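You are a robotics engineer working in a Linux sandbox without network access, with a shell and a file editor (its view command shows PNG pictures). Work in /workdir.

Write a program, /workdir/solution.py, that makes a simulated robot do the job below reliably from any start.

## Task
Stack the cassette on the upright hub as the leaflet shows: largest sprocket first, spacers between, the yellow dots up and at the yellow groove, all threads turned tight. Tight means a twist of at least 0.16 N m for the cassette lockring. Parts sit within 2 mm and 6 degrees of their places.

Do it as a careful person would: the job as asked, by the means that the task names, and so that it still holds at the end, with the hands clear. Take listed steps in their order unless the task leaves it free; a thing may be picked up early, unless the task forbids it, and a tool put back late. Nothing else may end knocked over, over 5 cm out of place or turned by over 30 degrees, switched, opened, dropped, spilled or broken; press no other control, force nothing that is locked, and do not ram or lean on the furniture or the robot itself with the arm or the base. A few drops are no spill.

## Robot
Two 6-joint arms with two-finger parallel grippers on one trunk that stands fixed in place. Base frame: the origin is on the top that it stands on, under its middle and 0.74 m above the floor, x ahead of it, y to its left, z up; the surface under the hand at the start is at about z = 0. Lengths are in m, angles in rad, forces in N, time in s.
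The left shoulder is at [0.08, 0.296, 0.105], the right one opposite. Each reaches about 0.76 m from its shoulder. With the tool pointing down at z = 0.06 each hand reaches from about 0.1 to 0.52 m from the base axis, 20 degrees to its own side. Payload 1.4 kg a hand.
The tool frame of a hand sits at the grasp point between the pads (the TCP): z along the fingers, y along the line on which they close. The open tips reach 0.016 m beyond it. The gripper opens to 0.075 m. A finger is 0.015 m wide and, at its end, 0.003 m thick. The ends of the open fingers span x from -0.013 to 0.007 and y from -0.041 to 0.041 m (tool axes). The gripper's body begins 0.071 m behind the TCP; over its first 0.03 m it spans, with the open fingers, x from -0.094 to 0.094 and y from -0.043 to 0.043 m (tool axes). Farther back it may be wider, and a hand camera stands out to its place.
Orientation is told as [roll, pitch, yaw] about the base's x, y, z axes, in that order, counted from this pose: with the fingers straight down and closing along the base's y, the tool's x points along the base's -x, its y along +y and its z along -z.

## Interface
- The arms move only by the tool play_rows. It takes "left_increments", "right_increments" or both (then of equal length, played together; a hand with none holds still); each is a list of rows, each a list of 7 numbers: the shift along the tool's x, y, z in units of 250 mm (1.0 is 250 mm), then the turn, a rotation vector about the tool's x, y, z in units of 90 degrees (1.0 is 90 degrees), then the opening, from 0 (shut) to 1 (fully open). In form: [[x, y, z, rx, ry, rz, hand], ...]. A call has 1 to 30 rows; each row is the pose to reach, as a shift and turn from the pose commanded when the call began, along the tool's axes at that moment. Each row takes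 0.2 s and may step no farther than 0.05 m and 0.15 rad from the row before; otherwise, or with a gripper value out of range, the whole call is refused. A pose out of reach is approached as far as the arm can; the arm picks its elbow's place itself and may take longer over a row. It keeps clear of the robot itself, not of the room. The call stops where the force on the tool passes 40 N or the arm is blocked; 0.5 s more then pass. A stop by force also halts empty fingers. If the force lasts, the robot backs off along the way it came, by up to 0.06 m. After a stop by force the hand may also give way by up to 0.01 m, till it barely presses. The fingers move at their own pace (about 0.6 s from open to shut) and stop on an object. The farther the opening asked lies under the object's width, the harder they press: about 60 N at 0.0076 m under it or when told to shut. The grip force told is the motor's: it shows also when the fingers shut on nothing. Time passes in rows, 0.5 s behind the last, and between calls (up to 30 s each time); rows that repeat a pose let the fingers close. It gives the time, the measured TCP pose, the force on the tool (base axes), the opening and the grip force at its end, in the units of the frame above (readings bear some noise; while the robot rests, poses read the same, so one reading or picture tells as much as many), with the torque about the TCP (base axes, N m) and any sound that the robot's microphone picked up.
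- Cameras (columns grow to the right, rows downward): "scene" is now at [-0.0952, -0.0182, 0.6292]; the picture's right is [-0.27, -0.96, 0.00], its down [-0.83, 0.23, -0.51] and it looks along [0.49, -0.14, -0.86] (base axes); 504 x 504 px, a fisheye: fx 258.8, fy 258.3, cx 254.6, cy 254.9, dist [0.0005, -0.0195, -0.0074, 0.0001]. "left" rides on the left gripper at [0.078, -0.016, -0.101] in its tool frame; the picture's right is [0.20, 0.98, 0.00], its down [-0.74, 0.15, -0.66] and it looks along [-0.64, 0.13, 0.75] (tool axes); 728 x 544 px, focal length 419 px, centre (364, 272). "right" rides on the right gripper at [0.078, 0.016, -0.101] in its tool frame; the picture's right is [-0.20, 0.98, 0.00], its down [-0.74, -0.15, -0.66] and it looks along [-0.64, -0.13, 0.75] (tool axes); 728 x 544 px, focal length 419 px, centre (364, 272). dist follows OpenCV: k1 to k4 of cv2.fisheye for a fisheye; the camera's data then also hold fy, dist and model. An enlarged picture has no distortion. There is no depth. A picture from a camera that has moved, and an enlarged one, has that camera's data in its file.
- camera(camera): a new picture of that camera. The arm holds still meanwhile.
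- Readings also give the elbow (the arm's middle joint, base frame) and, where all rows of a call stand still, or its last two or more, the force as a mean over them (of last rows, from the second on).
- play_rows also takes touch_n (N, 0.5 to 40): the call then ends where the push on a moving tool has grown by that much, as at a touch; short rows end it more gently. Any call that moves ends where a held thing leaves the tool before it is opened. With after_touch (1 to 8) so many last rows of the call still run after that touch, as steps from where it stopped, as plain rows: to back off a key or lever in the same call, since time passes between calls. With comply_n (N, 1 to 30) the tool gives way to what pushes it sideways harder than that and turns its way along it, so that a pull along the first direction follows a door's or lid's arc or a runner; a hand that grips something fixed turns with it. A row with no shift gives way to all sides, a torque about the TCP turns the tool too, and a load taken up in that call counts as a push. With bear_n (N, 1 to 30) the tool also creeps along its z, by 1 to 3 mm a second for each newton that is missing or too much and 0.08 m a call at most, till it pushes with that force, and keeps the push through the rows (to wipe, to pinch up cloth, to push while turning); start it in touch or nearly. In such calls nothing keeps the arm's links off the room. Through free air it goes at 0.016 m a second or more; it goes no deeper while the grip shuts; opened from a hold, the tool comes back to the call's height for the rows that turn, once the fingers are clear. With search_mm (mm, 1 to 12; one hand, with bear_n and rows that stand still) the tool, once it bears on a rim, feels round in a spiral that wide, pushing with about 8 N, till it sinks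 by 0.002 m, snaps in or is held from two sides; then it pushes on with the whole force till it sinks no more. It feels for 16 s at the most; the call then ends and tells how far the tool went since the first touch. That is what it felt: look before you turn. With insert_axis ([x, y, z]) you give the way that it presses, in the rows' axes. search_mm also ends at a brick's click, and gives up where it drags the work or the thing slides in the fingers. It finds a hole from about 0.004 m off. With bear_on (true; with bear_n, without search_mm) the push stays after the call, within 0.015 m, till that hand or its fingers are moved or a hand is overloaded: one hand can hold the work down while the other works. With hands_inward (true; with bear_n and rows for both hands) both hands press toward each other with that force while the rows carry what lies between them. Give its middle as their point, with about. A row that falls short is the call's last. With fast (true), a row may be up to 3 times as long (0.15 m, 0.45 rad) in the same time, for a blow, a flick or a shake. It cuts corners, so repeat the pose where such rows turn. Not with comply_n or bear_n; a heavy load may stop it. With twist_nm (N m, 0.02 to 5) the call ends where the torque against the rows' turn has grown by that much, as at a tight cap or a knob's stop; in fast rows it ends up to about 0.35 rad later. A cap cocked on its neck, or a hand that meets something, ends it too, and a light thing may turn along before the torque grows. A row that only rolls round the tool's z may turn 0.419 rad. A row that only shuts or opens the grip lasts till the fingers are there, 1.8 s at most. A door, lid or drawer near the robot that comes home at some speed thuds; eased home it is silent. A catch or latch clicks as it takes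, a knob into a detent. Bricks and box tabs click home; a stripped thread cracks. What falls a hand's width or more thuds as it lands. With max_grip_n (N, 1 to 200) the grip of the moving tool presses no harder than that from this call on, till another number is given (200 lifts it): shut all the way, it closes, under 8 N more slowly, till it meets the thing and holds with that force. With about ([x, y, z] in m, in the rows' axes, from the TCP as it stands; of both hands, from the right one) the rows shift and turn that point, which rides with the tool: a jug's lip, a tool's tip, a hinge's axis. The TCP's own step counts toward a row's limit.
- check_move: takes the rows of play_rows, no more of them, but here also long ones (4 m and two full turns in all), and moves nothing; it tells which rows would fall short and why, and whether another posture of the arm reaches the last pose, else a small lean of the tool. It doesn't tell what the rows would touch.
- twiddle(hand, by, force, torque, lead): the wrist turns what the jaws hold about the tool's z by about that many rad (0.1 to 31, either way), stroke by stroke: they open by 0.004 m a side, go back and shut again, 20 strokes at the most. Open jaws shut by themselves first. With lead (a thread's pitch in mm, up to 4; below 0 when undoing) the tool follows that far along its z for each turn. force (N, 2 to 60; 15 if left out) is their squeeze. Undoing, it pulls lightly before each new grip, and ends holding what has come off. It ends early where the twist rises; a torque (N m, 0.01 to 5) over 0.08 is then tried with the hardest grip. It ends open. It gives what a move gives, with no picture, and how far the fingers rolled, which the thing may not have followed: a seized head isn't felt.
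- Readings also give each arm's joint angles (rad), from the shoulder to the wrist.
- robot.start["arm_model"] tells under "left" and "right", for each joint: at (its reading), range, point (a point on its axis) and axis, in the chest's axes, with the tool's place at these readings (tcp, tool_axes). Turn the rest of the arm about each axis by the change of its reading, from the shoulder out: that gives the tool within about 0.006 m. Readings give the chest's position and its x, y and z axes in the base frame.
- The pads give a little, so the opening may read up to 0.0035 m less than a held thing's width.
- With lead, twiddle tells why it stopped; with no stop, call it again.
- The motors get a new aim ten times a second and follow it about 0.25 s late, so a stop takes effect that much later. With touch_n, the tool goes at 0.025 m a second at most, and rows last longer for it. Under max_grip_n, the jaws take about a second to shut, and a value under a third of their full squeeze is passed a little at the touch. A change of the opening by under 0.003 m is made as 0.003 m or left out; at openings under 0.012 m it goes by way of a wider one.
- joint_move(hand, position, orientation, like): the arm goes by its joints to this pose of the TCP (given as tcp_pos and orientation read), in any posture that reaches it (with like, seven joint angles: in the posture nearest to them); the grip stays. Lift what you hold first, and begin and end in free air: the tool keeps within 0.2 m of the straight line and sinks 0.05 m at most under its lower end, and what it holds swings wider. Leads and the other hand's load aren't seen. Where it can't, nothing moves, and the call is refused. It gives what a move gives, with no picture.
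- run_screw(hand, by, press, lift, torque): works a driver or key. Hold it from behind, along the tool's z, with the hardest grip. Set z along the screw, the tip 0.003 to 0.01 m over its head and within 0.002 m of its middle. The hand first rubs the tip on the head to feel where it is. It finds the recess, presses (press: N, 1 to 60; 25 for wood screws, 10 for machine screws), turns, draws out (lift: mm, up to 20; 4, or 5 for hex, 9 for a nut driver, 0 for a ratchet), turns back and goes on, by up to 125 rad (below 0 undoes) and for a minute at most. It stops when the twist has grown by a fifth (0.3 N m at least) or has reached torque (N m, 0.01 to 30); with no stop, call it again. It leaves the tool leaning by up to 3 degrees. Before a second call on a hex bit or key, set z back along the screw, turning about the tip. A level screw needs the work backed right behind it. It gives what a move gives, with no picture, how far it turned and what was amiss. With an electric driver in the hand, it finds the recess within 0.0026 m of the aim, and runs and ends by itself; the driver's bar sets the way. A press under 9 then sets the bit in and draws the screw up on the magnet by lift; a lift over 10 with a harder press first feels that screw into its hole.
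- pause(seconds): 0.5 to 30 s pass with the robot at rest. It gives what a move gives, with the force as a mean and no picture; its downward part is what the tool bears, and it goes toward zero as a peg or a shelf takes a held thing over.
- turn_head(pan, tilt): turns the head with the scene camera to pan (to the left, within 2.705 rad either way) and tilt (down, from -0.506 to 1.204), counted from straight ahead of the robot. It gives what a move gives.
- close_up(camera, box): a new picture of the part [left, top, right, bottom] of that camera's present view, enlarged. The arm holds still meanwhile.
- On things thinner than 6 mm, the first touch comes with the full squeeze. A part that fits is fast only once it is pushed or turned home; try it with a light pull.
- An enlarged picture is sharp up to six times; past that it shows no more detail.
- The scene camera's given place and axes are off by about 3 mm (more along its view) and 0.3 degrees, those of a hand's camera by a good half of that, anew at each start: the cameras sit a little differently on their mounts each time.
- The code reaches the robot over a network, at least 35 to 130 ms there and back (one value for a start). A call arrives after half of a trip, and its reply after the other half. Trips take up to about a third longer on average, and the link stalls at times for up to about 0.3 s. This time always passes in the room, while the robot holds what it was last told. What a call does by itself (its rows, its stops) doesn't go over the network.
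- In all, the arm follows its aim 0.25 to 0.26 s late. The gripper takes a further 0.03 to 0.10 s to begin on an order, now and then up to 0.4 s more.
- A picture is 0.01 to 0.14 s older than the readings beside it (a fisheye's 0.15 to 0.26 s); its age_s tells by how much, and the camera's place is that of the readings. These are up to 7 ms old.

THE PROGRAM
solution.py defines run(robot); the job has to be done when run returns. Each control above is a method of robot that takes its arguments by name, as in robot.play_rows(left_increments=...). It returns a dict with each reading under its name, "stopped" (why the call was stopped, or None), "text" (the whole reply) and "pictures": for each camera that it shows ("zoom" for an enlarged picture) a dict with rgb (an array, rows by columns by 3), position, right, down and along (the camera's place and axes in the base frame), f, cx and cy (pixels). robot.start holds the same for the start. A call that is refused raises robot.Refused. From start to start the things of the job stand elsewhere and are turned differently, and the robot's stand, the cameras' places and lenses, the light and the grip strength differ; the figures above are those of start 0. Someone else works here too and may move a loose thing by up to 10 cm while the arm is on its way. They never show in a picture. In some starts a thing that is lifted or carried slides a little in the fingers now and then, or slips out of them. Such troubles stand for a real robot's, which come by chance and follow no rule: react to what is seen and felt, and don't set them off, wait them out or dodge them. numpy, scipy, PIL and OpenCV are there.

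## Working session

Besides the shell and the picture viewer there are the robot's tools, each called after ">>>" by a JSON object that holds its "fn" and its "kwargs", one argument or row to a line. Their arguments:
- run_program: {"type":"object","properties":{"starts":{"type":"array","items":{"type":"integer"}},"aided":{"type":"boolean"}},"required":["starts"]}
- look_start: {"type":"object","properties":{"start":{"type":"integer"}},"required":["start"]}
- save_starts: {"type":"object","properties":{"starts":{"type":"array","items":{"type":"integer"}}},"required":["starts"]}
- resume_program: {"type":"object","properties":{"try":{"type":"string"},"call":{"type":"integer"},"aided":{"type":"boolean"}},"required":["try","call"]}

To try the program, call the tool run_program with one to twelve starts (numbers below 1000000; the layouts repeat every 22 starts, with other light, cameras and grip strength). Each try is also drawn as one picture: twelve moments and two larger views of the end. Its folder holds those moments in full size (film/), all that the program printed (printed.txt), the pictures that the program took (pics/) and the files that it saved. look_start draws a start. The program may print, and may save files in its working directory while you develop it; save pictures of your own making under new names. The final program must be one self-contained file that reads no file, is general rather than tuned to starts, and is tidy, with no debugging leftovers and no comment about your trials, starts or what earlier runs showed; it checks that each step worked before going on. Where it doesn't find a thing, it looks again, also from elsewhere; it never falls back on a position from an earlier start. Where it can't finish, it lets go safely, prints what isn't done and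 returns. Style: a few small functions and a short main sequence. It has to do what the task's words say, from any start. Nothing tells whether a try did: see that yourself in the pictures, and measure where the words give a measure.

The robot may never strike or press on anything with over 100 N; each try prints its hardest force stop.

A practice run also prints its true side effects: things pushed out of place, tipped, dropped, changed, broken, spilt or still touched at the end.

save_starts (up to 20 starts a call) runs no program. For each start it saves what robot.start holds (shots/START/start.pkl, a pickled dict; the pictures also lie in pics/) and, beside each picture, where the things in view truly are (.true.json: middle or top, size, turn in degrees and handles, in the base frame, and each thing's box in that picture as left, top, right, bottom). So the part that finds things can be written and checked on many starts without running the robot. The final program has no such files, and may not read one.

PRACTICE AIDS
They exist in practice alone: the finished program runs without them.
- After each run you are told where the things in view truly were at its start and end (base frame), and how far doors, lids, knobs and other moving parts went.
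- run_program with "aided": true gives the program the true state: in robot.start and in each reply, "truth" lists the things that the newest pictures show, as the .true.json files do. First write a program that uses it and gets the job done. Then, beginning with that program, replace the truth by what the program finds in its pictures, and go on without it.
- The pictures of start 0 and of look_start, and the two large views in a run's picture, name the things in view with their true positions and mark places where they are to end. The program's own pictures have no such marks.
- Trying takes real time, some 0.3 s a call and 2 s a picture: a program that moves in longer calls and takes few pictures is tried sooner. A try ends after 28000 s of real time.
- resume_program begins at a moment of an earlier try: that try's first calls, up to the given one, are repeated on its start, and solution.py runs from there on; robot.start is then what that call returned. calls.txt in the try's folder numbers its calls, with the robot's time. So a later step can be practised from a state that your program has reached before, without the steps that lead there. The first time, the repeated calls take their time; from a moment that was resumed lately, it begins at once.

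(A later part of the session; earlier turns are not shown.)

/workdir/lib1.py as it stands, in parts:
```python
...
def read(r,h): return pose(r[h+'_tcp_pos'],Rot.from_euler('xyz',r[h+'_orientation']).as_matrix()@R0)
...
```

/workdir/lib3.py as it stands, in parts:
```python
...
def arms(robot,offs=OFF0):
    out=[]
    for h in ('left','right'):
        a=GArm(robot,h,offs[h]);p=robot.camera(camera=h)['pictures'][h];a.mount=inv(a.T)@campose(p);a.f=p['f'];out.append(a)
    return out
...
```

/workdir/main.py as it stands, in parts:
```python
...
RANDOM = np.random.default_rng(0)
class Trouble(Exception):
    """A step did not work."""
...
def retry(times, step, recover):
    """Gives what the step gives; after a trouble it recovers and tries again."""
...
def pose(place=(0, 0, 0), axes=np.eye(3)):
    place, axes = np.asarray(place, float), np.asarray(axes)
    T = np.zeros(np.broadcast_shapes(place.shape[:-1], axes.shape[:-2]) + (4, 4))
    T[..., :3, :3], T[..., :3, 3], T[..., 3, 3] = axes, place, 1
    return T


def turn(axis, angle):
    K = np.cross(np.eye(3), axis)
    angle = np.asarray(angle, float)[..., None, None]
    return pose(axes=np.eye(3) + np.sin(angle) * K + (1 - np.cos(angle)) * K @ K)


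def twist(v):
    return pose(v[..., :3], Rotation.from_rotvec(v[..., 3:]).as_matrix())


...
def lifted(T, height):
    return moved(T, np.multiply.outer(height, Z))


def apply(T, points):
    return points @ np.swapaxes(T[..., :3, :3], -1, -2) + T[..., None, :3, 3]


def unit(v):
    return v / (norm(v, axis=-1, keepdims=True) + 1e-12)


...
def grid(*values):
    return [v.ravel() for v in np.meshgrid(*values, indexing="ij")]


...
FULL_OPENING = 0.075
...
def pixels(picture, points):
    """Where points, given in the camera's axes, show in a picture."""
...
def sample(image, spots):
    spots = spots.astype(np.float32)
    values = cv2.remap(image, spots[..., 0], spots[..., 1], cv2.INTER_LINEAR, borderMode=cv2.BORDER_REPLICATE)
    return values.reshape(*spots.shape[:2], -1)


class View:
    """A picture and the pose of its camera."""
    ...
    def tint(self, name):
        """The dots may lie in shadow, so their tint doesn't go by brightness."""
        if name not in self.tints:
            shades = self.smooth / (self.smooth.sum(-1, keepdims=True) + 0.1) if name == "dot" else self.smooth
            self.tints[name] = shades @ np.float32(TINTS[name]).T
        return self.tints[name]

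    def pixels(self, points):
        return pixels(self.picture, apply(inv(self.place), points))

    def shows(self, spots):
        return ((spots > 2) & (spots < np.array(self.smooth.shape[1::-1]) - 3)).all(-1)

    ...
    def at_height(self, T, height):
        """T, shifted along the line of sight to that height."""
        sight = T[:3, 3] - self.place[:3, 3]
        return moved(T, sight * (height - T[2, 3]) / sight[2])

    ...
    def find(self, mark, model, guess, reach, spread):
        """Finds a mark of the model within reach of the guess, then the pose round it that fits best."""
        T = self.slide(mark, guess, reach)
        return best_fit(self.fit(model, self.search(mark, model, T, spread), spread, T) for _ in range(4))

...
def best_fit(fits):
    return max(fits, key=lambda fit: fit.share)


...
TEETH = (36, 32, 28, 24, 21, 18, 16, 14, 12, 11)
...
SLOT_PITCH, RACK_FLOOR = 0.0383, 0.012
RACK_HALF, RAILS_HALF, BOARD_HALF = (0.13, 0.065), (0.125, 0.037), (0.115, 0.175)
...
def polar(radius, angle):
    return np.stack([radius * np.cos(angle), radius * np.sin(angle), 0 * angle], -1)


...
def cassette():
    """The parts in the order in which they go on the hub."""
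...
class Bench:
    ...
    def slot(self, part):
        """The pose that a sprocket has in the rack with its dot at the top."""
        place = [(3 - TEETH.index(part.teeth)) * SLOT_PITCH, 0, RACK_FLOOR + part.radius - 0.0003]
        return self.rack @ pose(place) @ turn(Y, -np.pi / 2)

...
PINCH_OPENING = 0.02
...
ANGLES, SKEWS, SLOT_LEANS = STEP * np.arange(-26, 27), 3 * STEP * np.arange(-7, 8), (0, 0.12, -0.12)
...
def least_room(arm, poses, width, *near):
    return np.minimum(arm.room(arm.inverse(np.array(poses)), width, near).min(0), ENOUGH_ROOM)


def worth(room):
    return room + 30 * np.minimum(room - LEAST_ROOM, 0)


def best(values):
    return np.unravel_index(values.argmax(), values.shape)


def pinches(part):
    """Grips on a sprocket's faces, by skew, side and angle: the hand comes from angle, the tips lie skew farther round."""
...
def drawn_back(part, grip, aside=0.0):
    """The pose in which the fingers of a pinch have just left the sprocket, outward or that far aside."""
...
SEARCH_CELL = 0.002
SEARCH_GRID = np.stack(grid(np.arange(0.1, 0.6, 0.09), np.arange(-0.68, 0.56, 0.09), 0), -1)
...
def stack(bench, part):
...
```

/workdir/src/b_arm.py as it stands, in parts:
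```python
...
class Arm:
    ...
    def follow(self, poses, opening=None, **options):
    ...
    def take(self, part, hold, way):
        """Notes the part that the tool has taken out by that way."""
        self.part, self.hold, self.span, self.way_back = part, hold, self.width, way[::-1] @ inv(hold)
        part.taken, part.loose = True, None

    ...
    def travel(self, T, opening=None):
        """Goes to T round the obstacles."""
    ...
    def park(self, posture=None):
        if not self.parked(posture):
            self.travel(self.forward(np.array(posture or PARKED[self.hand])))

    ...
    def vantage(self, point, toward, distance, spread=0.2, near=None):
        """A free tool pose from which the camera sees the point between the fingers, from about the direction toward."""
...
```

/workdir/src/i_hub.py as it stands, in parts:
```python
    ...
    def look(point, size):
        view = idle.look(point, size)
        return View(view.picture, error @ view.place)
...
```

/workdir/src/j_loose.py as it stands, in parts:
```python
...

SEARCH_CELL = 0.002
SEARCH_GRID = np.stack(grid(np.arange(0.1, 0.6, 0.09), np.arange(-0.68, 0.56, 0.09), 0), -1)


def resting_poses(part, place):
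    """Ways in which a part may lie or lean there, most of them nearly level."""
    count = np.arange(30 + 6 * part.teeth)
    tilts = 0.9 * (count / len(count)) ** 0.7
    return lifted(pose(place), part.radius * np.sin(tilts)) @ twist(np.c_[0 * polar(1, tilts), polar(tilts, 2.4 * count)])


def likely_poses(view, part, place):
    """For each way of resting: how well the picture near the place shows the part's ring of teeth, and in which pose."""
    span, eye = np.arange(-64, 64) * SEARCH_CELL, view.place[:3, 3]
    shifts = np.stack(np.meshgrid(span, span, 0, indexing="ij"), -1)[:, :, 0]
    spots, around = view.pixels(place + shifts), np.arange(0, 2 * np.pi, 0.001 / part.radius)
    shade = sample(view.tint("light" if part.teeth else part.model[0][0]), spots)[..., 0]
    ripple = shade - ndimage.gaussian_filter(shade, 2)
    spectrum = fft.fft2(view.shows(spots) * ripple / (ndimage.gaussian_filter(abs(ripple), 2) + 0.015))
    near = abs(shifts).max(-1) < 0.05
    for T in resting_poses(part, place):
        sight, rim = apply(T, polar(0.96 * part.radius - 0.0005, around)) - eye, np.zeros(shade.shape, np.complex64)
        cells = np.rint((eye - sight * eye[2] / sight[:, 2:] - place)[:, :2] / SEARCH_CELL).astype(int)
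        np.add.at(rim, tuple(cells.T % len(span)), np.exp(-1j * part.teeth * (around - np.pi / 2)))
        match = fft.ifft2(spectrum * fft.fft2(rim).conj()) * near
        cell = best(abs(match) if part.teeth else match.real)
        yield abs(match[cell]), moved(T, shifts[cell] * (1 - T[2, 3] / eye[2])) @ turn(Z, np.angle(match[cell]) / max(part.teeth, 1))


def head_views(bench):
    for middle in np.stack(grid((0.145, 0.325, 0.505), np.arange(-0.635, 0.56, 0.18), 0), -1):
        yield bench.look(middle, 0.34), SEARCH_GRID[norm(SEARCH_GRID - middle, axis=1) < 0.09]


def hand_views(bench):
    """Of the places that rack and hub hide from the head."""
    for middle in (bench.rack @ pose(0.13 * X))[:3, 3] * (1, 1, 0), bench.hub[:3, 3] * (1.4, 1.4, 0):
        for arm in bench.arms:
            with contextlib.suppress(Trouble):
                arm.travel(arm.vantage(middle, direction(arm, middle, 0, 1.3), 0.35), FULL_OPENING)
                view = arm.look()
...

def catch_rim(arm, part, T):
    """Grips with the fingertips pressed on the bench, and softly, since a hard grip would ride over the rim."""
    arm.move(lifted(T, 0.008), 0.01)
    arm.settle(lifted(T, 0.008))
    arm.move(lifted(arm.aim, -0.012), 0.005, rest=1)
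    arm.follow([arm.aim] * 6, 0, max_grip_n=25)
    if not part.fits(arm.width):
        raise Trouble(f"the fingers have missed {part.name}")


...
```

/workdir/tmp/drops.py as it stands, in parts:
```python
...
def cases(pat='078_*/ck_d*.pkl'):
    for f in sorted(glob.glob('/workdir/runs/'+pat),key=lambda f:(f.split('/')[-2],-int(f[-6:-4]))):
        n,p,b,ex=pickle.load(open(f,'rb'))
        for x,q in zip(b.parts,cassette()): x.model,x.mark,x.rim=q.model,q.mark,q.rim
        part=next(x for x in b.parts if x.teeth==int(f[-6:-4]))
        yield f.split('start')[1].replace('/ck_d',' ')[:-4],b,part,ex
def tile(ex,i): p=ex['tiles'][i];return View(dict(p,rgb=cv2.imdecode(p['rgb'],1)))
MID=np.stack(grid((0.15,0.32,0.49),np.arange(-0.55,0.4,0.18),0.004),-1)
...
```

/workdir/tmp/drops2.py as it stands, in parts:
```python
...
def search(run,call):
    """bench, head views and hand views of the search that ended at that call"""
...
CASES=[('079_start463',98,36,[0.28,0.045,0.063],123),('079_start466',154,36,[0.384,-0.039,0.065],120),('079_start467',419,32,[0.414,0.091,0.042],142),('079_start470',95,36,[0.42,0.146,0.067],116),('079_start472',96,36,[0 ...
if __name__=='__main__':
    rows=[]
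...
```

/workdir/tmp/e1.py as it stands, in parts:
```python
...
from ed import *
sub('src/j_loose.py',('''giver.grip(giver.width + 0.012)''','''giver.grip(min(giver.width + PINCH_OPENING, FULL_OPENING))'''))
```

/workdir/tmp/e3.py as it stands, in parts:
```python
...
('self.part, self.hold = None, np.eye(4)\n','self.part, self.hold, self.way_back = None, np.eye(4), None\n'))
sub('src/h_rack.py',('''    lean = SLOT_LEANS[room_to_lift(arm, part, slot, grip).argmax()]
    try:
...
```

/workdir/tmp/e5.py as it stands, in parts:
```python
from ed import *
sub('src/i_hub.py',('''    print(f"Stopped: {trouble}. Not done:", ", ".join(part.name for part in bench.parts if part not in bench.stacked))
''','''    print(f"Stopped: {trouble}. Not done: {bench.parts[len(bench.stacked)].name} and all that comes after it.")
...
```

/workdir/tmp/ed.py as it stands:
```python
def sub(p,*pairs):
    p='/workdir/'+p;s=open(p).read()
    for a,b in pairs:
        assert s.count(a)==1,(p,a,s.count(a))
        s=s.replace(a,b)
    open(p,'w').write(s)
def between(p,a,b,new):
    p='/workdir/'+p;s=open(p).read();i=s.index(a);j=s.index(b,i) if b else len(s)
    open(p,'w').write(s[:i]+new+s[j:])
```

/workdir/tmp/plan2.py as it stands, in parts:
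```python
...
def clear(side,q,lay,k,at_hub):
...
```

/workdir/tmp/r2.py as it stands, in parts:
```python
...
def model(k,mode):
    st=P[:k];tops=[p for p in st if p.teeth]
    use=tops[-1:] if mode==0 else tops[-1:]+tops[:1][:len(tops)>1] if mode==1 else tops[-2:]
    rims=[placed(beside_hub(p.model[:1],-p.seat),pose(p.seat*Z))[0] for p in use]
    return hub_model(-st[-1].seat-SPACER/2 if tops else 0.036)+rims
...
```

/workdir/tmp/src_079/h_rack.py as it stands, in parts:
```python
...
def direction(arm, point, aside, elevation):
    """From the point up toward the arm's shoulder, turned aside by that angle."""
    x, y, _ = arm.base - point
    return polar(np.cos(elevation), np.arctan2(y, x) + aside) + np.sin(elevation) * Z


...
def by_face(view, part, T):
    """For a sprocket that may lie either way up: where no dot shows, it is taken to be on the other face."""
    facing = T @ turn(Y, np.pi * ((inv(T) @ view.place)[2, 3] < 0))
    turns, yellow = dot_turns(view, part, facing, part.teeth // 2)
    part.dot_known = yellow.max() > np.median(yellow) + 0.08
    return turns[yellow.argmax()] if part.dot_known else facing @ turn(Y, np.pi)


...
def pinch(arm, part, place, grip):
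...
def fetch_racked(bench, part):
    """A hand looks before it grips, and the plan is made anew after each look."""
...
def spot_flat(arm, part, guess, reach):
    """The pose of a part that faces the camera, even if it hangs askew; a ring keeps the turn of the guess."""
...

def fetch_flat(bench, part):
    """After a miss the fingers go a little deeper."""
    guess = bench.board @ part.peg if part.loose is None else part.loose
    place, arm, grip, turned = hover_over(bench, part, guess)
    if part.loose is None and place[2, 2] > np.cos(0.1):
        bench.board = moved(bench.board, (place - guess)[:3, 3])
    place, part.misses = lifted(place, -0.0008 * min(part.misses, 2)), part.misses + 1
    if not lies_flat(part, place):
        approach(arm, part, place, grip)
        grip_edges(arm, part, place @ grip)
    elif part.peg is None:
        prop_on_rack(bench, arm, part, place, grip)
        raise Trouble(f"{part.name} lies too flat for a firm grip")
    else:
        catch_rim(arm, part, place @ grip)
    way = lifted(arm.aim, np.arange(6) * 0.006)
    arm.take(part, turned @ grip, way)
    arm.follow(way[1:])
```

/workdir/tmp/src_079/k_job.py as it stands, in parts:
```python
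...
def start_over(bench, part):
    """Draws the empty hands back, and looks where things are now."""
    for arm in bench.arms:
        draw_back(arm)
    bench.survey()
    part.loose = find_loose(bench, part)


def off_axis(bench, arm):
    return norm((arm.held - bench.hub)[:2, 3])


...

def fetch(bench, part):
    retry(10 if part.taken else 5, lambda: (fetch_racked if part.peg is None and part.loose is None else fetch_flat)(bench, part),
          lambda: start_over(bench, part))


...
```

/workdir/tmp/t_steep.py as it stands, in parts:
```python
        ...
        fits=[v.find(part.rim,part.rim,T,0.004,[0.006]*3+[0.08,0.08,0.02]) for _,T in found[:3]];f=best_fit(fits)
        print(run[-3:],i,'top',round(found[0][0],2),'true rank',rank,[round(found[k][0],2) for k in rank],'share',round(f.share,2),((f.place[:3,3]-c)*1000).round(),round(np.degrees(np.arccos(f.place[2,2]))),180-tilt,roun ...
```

```bash
cd /workdir/tmp && cat drops.py | head -30; cat > t_steep2.py <<'E'
from drops2 import *
import time
def resting_poses(part, place, steepest):
    count = np.arange((30 + 6 * part.teeth) * (steepest / 0.9) ** 3)
    tilts = steepest * (count / len(count)) ** 0.7
    return lifted(pose(place), part.radius * np.sin(tilts)) @ twist(np.c_[0 * polar(1, tilts), polar(tilts, 2.4 * count)])
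def likely_poses(view, part, place, steepest,reach=0.05):
    span, eye = np.arange(-64, 64) * SEARCH_CELL, view.place[:3, 3]
    ahead = place + part.radius / 2 * Z - eye
    across = unit(np.cross(ahead, X))
    screen = pose(eye, np.c_[across, np.cross(unit(ahead), across), unit(ahead)])
    shifts = np.stack(np.meshgrid(span, span, 0, indexing="ij"), -1)[:, :, 0]
    spots, around = view.pixels(apply(screen, shifts + norm(ahead) * Z)), np.arange(0, 2 * np.pi, 0.001 / part.radius)
    shade = sample(view.tint("light" if part.teeth else part.model[0][0]), spots)[..., 0]
    ripple = shade - ndimage.gaussian_filter(shade, 2)
    spectrum = fft.fft2(view.shows(spots) * ripple / (ndimage.gaussian_filter(abs(ripple), 2) + 0.015))
    near = abs(shifts).max(-1) < reach
    for T in resting_poses(part, place, steepest):
        if abs(T[:3, 2] @ unit(ahead)) < 0.3: continue
        sight, rim = apply(inv(screen) @ T, polar(0.96 * part.radius - 0.0005, around)), np.zeros(shade.shape, np.complex64)
        cells = np.rint(sight[:, :2] / sight[:, 2:] * norm(ahead) / SEARCH_CELL).astype(int)
        np.add.at(rim, tuple(cells.T % len(span)), np.exp(-1j * part.teeth * (around - np.pi / 2)))
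        match = fft.ifft2(spectrum * fft.fft2(rim).conj()) * near
        cell = best(abs(match) if part.teeth else match.real)
        swing = screen @ twist(np.r_[0, 0, 0, np.cross(Z, shifts[cell]) / norm(ahead)]) @ inv(screen)
        yield abs(match[cell])/len(around), swing @ T @ turn(Z, np.angle(match[cell]) / max(part.teeth, 1))
if __name__=='__main__':
  for run,call,teeth,c,tilt in CASES[int(sys.argv[1])::2]:
    b,head,hands=search(run,call);c=np.array(c);part=b.parts[2*TEETH.index(teeth)]
    for i,v in enumerate([min(head,key=lambda v:norm(v.pixels(c[None])[0]-252))]+hands[:2]):
        t0=time.time();G=SEARCH_GRID[norm((SEARCH_GRID-c)[:,:2],axis=1)<0.13]
        found=sorted((x for p in G for x in likely_poses(v,part,p,1.3)),key=lambda x:-x[0]);t1=time.time()
        on=lambda T:norm(np.cross(T[:3,3]-c,unit(c-v.place[:3,3])))<0.012
        rank=[k for k,(s,T) in enumerate(found[:300]) if on(T) and abs(np.degrees(np.arccos(T[2,2]))-180+tilt)<12][:1]
        fits=[v.find(part.rim,part.rim,T,0.004,[0.006]*3+[0.08,0.08,0.02]) for _,T in found[:6]];f=best_fit(fits)
        print(run[-3:],i,'top',round(found[0][0],2),'true rank',rank,[round(found[k][0],2) for k in rank],'share',round(f.share,2),((f.place[:3,3]-c)*1000).round(),round(np.degrees(np.arccos(f.place[2,2]))),180-tilt,round(t1-t0,1))
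E
(python3 t_steep2.py 0 > o0.txt & python3 t_steep2.py 1 > o1.txt; wait); cat o0.txt o1.txt
```

```text
import sys; sys.path.insert(0,'/workdir')
import main,pickle,glob
from main import *
np.set_printoptions(precision=2,suppress=True,linewidth=200)
def cases(pat='078_*/ck_d*.pkl'):
    for f in sorted(glob.glob('/workdir/runs/'+pat),key=lambda f:(f.split('/')[-2],-int(f[-6:-4]))):
        n,p,b,ex=pickle.load(open(f,'rb'))
        for x,q in zip(b.parts,cassette()): x.model,x.mark,x.rim=q.model,q.mark,q.rim
        part=next(x for x in b.parts if x.teeth==int(f[-6:-4]))
        yield f.split('start')[1].replace('/ck_d',' ')[:-4],b,part,ex
def tile(ex,i): p=ex['tiles'][i];return View(dict(p,rgb=cv2.imdecode(p['rgb'],1)))
MID=np.stack(grid((0.15,0.32,0.49),np.arange(-0.55,0.4,0.18),0.004),-1)
if __name__=='__main__':
    ims=[]
    for name,b,part,ex in cases():
        c=np.array(ex['truth']['centre']);v=tile(ex,norm(MID-c,axis=1).argmin());u=v.pixels(c[None])[0]
        im=cv2.getRectSubPix(v.picture['rgb'],(360,360),tuple(map(float,u)))[...,::-1].copy();im=cv2.resize(im,(240,240),interpolation=cv2.INTER_AREA)
        cv2.putText(im,name,(3,14),0,.5,(0,255,255),1);ims.append(im);print(name,((c-ex['left'][:3,3])*1000).round(),v.picture['rgb'].shape)
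    while len(ims)%6: ims.append(0*ims[0])
    cv2.imwrite('/workdir/tmp/a.png',np.vstack([np.hstack(ims[i:i+6]) for i in range(0,len(ims),6)]))
463 0 top 0.26 true rank [253] [np.float32(0.19)] share 0.33 [-18. -63. -17.] 61 57 2.2
463 1 top 0.24 true rank [0] [np.float32(0.24)] share 0.48 [ 7.  3. -6.] 59 57 2.4
463 2 top 0.23 true rank [] [] share 0.26 [-17. -96. -54.] 43 57 2.2
467 0 top 0.25 true rank [145] [np.float32(0.21)] share 0.35 [-66.  66.  -8.] 46 38 1.1
467 1 top 0.26 true rank [12] [np.float32(0.23)] share 0.32 [-25.  66. -33.] 35 38 1.1
467 2 top 0.27 true rank [14] [np.float32(0.22)] share 0.33 [-79.  67. -22.] 15 38 1.3
472 0 top 0.27 true rank [190] [np.float32(0.2)] share 0.38 [-19.  11. -19.] 25 42 2.0
472 1 top 0.25 true rank [0] [np.float32(0.25)] share 0.33 [ -1.   2. -35.] 48 42 1.9
472 2 top 0.25 true rank [12] [np.float32(0.21)] share 0.32 [-71.  -7. -18.] 54 42 2.1
466 0 top 0.29 true rank [185] [np.float32(0.2)] share 0.4 [ -6.   9. -14.] 36 60 2.1
466 1 top 0.24 true rank [128] [np.float32(0.18)] share 0.38 [-37.  -4.  -0.] 80 60 2.4
466 2 top 0.24 true rank [5] [np.float32(0.23)] share 0.44 [-6.  0.  8.] 63 60 2.4
470 0 top 0.28 true rank [241] [np.float32(0.2)] share 0.38 [-69.   9.   5.] 74 64 1.9
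470 1 top 0.19 true rank [130] [np.float32(0.15)] share 0.31 [-67.  11. -11.] 56 64 2.1
470 2 top 0.26 true rank [157] [np.float32(0.18)] share 0.37 [-84.   5.   7.] 54 64 2.1
```

```bash
cd /workdir && cp -r src tmp/src_081 && python3 - <<'E'
import sys; sys.path.insert(0,'tmp')
from ed import *
between('src/j_loose.py','SEARCH_CELL = ','def catch_rim','''SEARCH_CELL = 0.002
SEARCH_GRID = np.stack(grid(np.arange(0.1, 0.6, 0.09), np.arange(-0.68, 0.56, 0.09), 0), -1)
LOW_TILT, STEEP_TILT = 0.9, 1.3


def resting_poses(part, place, steepest):
    """Ways in which a part may lie or lean there."""
    count = np.arange((30 + 6 * part.teeth) * (steepest / LOW_TILT) ** 4)
    tilts = steepest * (count / len(count)) ** 0.7
    return lifted(pose(place), part.radius * np.sin(tilts)) @ twist(np.c_[0 * polar(1, tilts), polar(tilts, 2.4 * count)])


def likely_poses(view, part, place, steepest):
    """For each way of resting: how well the picture near the place shows the part's ring of teeth, and in which pose."""
    ahead, span = place + part.radius / 2 * Z - view.place[:3, 3], np.arange(-64, 64) * SEARCH_CELL
    distance, ahead, across = norm(ahead), unit(ahead), unit(np.cross(ahead, X))
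    screen = pose(view.place[:3, 3], np.c_[across, np.cross(ahead, across), ahead])
    shifts = np.stack(np.meshgrid(span, span, 0, indexing="ij"), -1)[:, :, 0]
    spots, around = view.pixels(apply(screen, shifts + distance * Z)), np.arange(0, 2 * np.pi, 0.001 / part.radius)
    shade = sample(view.tint("light" if part.teeth else part.model[0][0]), spots)[..., 0]
    ripple = shade - ndimage.gaussian_filter(shade, 2)
    spectrum = fft.fft2(view.shows(spots) * ripple / (ndimage.gaussian_filter(abs(ripple), 2) + 0.015))
    near, poses = abs(shifts).max(-1) < 0.05, inv(screen) @ resting_poses(part, place, steepest)
    for T in poses[abs(poses[:, 2, 2]) > 0.3]:
        ring, pattern = apply(T, polar(0.96 * part.radius - 0.0005, around)), np.zeros(shade.shape, np.complex64)
        cells = np.rint(ring[:, :2] / ring[:, 2:] * distance / SEARCH_CELL).astype(int)
        np.add.at(pattern, tuple(cells.T % len(span)), np.exp(-1j * part.teeth * (around - np.pi / 2)))
        match = fft.ifft2(spectrum * fft.fft2(pattern).conj()) * near
        cell = best(abs(match) if part.teeth else match.real)
        aside = twist(np.r_[0 * Z, np.cross(Z, shifts[cell]) / distance])
        yield abs(match[cell]), screen @ aside @ T @ turn(Z, np.angle(match[cell]) / max(part.teeth, 1))


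def head_views(bench):
    for middle in np.stack(grid((0.145, 0.325, 0.505), np.arange(-0.635, 0.56, 0.18), 0), -1):
        yield bench.look(middle, 0.34), SEARCH_GRID[norm(SEARCH_GRID - middle, axis=1) < 0.09]


def hand_view(arm, middle, toward, reach):
    """A view and the places in it within reach of the middle, unless the hand can't get there."""
    with contextlib.suppress(Trouble):
        arm.other.park()
        arm.travel(arm.vantage(middle, toward, 0.2 + 0.6 * reach), FULL_OPENING)
        view, places = arm.look(), SEARCH_GRID[norm((SEARCH_GRID - middle)[:, :2], axis=1) < reach]
        yield view, places[view.shows(view.pixels(places))]


def hidden_views(bench):
    """Of the places that rack and hub hide from the head."""
    middles = (bench.rack @ pose(0.13 * X))[:3, 3], bench.hub[:3, 3] * (1.4, 1.4, 0)
    for arm, middle in itertools.product(bench.arms, middles):
        yield from hand_view(arm, middle, direction(arm, middle, 0, 1.3) + RANDOM.normal(0, 0.15, 3), 0.25)


def sighting(bench, part, views, steepest, least_share):
    """The pose in which the part's rim fits one of the views best, leaving out the places where parts belong; or None."""
    homes = [bench.board @ other.peg for other in bench.parts[bench.parts.index(part):] if other.peg is not None]
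    homes += [bench.slot(part)] if part in bench.racked else []
    homes = np.array(homes + [lifted(bench.hub, other.seat) for other in bench.parts])[:, :3, 3]

    def astray(view, T):
        return norm(np.cross(homes - T[:3, 3], unit(view.place[:3, 3] - T[:3, 3])), axis=1).min() > 0.012

    found = [(score, T, view) for view, places in views for place in places
             for score, T in likely_poses(view, part, place, steepest) if astray(view, T)]
    found = sorted(found, key=lambda candidate: -candidate[0])[:12]
    fits = [(view.find(part.rim, part.rim, T, 0.004, [0.006] * 3 + [0.08, 0.08, 0.02]), view) for _, T, view in found]
    fits = [(fit, view) for fit, view in fits if fit.share > least_share and astray(view, fit.place)]
    if not fits:
        return None
    fit, view = max(fits, key=lambda candidate: candidate[0].share)
    T = by_face(view, part, fit.place) if part.teeth else fit.place
    on_board = (abs(inv(bench.board) @ T)[:2, 3] < BOARD_HALF).all()
    least = part.radius * norm(T[:2, 2]) + 0.001 + 0.007 * part.threaded + RACK_FLOOR * on_board
    return view.at_height(T, least) if T[2, 3] < least + 0.008 else T


def find_loose(bench, part):
    """The pose of a part that lies anywhere but in its place, or None."""
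    for views in [head_views] + [hidden_views] * part.taken:
        T = sighting(bench, part, views(bench), LOW_TILT, 0.56 if part.teeth else 0.7)
        if T is not None:
            return T
    return None


def find_leaning(bench, part):
    """A sprocket that leans on the next one in the rack mirrors the mat and shows poorly, so the hands look from many sides."""
    middle = (bench.slot((bench.racked or [part])[0]) @ pose(-0.03 * Z))[:3, 3]
    for arm in np.repeat(RANDOM.permutation(bench.arms), 4):
        toward = bench.rack[:3, :3] @ polar(1, RANDOM.uniform(-1.6, 1.6)) + RANDOM.uniform(0.7, 2) * Z
        T = sighting(bench, part, hand_view(arm, middle, toward, 0.13), STEEP_TILT, 0.45)
        if T is not None:
            return T
    return None


def plan_free_pinch(bench, arms, part):
    """An arm and a pinch anywhere round a sprocket that leans steeply, high up if it can be; or None."""
    grips = turn(Z, (0, np.pi))[:, None, None, None] @ pinches(part)
    tools, value = part.loose @ grips, []
    for arm in arms:
        room = least_room(arm, [tools, part.loose @ drawn_back(part, grips), lifted(tools, 0.03)], PINCH_OPENING, part.name)
        value.append(worth(room) + 0.05 * (tools @ pose(0.016 * Z))[..., 2, 3] - 0.003 * SKEWS[:, None, None] ** 2)
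    chosen = best(np.array(value))
    return (arms[chosen[0]], grips[chosen[1:]]) if np.max(value) > 0 else None


def fetch_leaning(bench, part):
    arm, grip = plan_free_pinch(bench, bench.arms, part)
    arm.other.park()
    face = part.loose[:3, 2] * np.sign(part.loose[2, 2])
    arm.travel(arm.vantage(part.loose[:3, 3], face, 0.1 + 1.6 * part.radius, 0.4, part.loose @ grip), FULL_OPENING)
    part.loose = spot_flat(arm, part, part.loose, 0.025)
    plan = plan_free_pinch(bench, [arm], part)
    if not plan:
        raise Trouble(f"no hand can pinch {part.name}")
    pinch(arm, part, part.loose, plan[1])
    lift_out(arm, part, plan[1])


''')
sub('src/i_hub.py',) if False else None
sub('src/h_rack.py',("""    way = lifted(arm.aim, np.arange(6) * 0.006)
    arm.take(part, turned @ grip, way)
    arm.follow(way[1:])
""","""    lift_out(arm, part, turned @ grip)
"""),
("""def fetch_flat(bench, part):""","""def lift_out(arm, part, hold):
    way = lifted(arm.aim, np.arange(6) * 0.006)
    arm.take(part, hold, way)
    arm.follow(way[1:])


def fetch_flat(bench, part):"""))
sub('src/k_job.py',("""    part.loose = find_loose(bench, part)


def off_axis""","""    part.loose = find_loose(bench, part)
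    if part.loose is None and part.taken and part.peg is None:
        part.loose = find_leaning(bench, part)


def off_axis"""),
("""def fetch(bench, part):
    retry(10 if part.taken else 5, lambda: (fetch_racked if part.peg is None and part.loose is None else fetch_flat)(bench, part),
          lambda: start_over(bench, part))
""","""def pick_up(bench, part):
    if part.peg is None and part.loose is None:
        fetch_racked(bench, part)
    elif part.peg is None and abs(part.loose[2, 2]) < np.cos(0.5) and plan_free_pinch(bench, bench.arms, part):
        fetch_leaning(bench, part)
    else:
        fetch_flat(bench, part)


def fetch(bench, part):
    retry(10 if part.taken else 5, lambda: pick_up(bench, part), lambda: start_over(bench, part))
"""))
E
python3 build.py; cat > tmp/t_tumble.py <<'E'
from drops import *
import time,main
_f=main.View.find;sh=[]
def ff(*a,**k):
    r=_f(*a,**k);sh.append(r.share);return r
main.View.find=ff
for k,(name,b,part,ex) in enumerate(cases()):
    if k%2!=int(sys.argv[1]): continue
    for x,q in zip(b.parts,cassette()): x.__dict__.update(q.__dict__)
    t0=time.time();c=np.array(ex['truth']['centre']);sh.clear()
    views=[(tile(ex,i),SEARCH_GRID[norm(SEARCH_GRID-m,axis=1)<0.105]) for i,m in enumerate(MID)]
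    T=sighting(b,part,views,LOW_TILT,0.56)
    print(name,'share',round(max(sh),2),None if T is None else (((T[:3,3]-c)*1000).round(),round(np.degrees(np.arccos(T[2,2])))),ex['truth']['tilt'],round(time.time()-t0,1))
E
cd tmp; (python3 t_tumble.py 0 > o0.txt 2>&1 & python3 t_tumble.py 1 > o1.txt 2>&1; wait); cat o0.txt o1.txt
```

```text
440 36 share 0.39 None 179 20.3
441 36 share 0.77 (array([-7.,  3.,  0.]), 166) 166 17.5
441 28 share 0.62 (array([-7.,  5., -0.]), 176) 4 14.1
442 32 share 0.64 (array([-2.,  3., -2.]), 5) 5 16.3
444 36 share 0.8 (array([-10.,   4.,   0.]), 0) 0 17.7
445 32 share 0.74 (array([ 5., -1., -0.]), 14) 14 15.9
447 36 share 0.8 (array([-1.,  3., -0.]), 12) 12 17.5
448 36 share 0.9 (array([-2., -2.,  1.]), 5) 5 17.4
448 28 share 0.84 (array([ 3., -1., -5.]), 15) 14 12.0
450 28 share 0.92 (array([10.,  1., -9.]), 178) 179 12.2
452 32 share 0.47 None 66 18.3
454 36 share 0.63 (array([-1., -3.,  1.]), 165) 165 20.9
454 28 share 0.55 None 130 17.1
440 32 share 0.38 None 122 18.9
441 32 share 0.87 (array([-7.,  3.,  1.]), 14) 13 15.7
442 36 share 0.54 None 0 18.3
442 28 share 0.71 (array([  5.,   4., -10.]), 11) 11 14.1
445 36 share 0.74 (array([ 5., -1., -0.]), 166) 166 18.1
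445 28 share 0.81 (array([ 4., -1.,  0.]), 12) 12 13.5
447 32 share 0.91 (array([-1.,  3.,  0.]), 0) 0 16.2
448 32 share 0.68 (array([-0., -2.,  0.]), 180) 180 16.5
450 32 share 0.98 (array([6., 3., 1.]), 175) 175 14.1
452 36 share 0.76 (array([ 2.,  5., -0.]), 168) 168 15.4
452 28 share 0.45 None 138 16.2
454 32 share 0.72 (array([ 1., -2., -1.]), 168) 168 18.8
```

```bash
cd /workdir && cat > tmp/t_sp.py <<'E'
from drops2 import *
import re,time
cs=[]
for f in sorted(glob.glob('/workdir/runs/079_*/log.txt')):
    L=open(f).read().split('\n');d=None
    for l in L:
        if 'DROP' in l: d=l
        if 'LOOSE' in l and d and 'spacer' in d: cs.append((f.split('/')[-2],int(l[1:].split()[0]),l.split('LOOSE')[1][:50]));d=None
for run,call,txt in cs[int(sys.argv[1])::2]:
    b,head,hands=search(run,call);part=b.parts[1];t0=time.time()
    mids=np.stack(grid((0.145, 0.325, 0.505), np.arange(-0.635, 0.56, 0.18), 0), -1)
    T=sighting(b,part,[(v,SEARCH_GRID[norm(SEARCH_GRID-m,axis=1)<0.09]) for v,m in zip(head,mids)],LOW_TILT,0.7)
    print(run[-3:],txt,'->',None if T is None else ((T[:3,3]*1000).round(),round(np.degrees(np.arccos(T[2,2])))),round(time.time()-t0,1))
E
cd tmp; (python3 t_sp.py 0 > o0.txt 2>&1 & python3 t_sp.py 1 > o1.txt 2>&1; wait); cat o0.txt o1.txt
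cat > t_fp.py <<'E'
from drops2 import *
import time
for run,call,teeth,c,tilt in CASES:
    b,head,hands=search(run,call);part=b.parts[2*TEETH.index(teeth)];c=np.array(c)
    for a in b.arms: a.barred=[]
    best_=None
    for v in hands[:3]:
        G=SEARCH_GRID[norm((SEARCH_GRID-c)[:,:2],axis=1)<0.13];t0=time.time()
        T=sighting(b,part,[(v,G)],STEEP_TILT,0.4)
        print(run[-3:],None if T is None else (((T[:3,3]-c)*1000).round(),round(np.degrees(np.arccos(T[2,2]))),tilt),round(time.time()-t0,1))
        if T is not None and norm(T[:3,3]-c)<0.02:
            part.loose=T;t0=time.time();p=plan_free_pinch(b,b.arms,part);print('   pinch',p and (p[0].hand,((T@p[1])[:3,3]-T[:3,3]).round(3),(T@p[1])[:3,2].round(2)),round(time.time()-t0,1));part.loose=None
E
python3 t_fp.py
```

```text
462  (array([ 422., -283.,   28.]), 48) dot True None -> None 3.7
469  None dot True None -> None 3.9
467  (array([357., 197.,  17.]), 49) dot True None -> None 3.7
463 (array([6., 2., 2.]), 121, 123) 18.1
   pinch ('right', array([ 0.03, -0.04,  0.05]), array([-0.37,  0.55, -0.75])) 0.2
463 None 16.7
463 None 15.5
466 None 13.7
466 (array([-6.,  1.,  2.]), 118, 120) 13.7
   pinch None 0.2
466 None 13.8
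467 (array([-4.,  5.,  4.]), 138, 142) 11.1
   pinch ('left', array([-0.02,  0.05,  0.04]), array([ 0.16, -0.83, -0.53])) 0.2
467 None 10.9
467 None 11.1
470 None 13.1
470 None 13.5
470 None 12.9
472 None 13.1
472 None 13.3
472 None 13.1
```

```bash
cd /workdir && ls && cat tmp/sol_dev.py && echo ------- && cat tmp/sol_drop.py && cat tmp/drop.json && wc -l src/*.py main.py && nproc && uptime
```

```text
__pycache__
build.py
dev.py
fake.py
lib0.py
lib1.py
lib2.py
lib3.py
lib4.py
main.py
models.py
pics
runs
see.py
sheet.py
shots
solution.py
src
start0
tmp
vis1.py
import sys; sys.path.insert(0,'/workdir')
from dev import *
import resource,traceback
_stack=main.stack
def stack(bench,part):
    checkpoint(str(bench.parts.index(part)),bench);return _stack(bench,part)
main.stack=stack
_give=main.give_up
def give(bench,e):
    note('TROUBLE',e,[x.name for x in traceback.extract_tb(e.__traceback__) if x.name not in('g','<lambda>','retry')][2:]);checkpoint('end',bench);_give(bench,e)
main.give_up=give
def run(robot):
    main.run(Rec(robot))
    note('mem',resource.getrusage(0).ru_maxrss//1024,'cpu',time.process_time())
-------
import sys; sys.path.insert(0,'/workdir')
from dev import *
import traceback,json
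CFG=json.load(open('/workdir/tmp/drop.json'))
NAMES={36:'thirty six',32:'thirty two',28:'twenty eight',24:'twenty four',21:'twenty one',18:'eighteen',16:'sixteen',14:'fourteen',12:'twelve',11:'eleven'}
rng=np.random.default_rng();T0=time.time()
_fetch=main.fetch;done=set()
def fetch(b,part):
    _fetch(b,part);i=b.parts.index(part)
    if i in CFG['drop'] and i not in done:
        done.add(i);arm=holder(b);got=[];arm.follow=lambda poses,*a,**k:got.extend(poses)
        try: arm.travel(lifted(b.hub,HIGH_HOVER)@arm.hold)
        except Trouble: pass
        finally: del arm.follow
        k=int(rng.integers(0,max(2,min(len(got)-6,9))))
        if k: arm.follow(got[:k])
        note('DROP',part.name,'row',k,'of',len(got),mm(arm.held));arm.part=None;arm.play([arm.aim]*2,arm.width+0.012);raise Dropped
main.fetch=fetch
_fl=main.find_loose
def fl(b,part):
    r=_fl(b,part);t=S.truth.get(NAMES.get(part.teeth,'')+' tooth sprocket')
    note('LOOSE',None if r is None else ((r[:3,3]*1000).round(),round(np.degrees(np.arccos(r[2,2])))),'dot',part.dot_known,t and (t['centre'],t['tilt']));checkpoint(f'l{S.n}',b);return r
main.find_loose=fl
def run(robot):
    b=Bench(Rec(robot));S.keep=False
    try:
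        prepare(b)
        for part in b.parts[:CFG['last']+1]:
            if time.time()-T0>CFG['limit']: break
            checkpoint(str(b.parts.index(part)),b);stack(b,part)
    except Exception as e:
        note('TROUBLE',repr(e),[(x.name,x.lineno) for x in traceback.extract_tb(e.__traceback__) if x.name not in('g','<lambda>','retry')][1:]);checkpoint('end',b);give_up(b,e)
{"drop":[0,1,2],"last":2,"limit":900}
   170 src/a_geo.py
   275 src/b_arm.py
   148 src/c_see.py
   213 src/d_models.py
    70 src/e_survey.py
    77 src/f_bench.py
   199 src/g_plan.py
   220 src/h_rack.py
   238 src/i_hub.py
   185 src/j_loose.py
   142 src/k_job.py
  1937 main.py
  3874 total
2
 23:16:23 up 18:43,  0 users,  load average: 0.75, 1.29, 0.98
```

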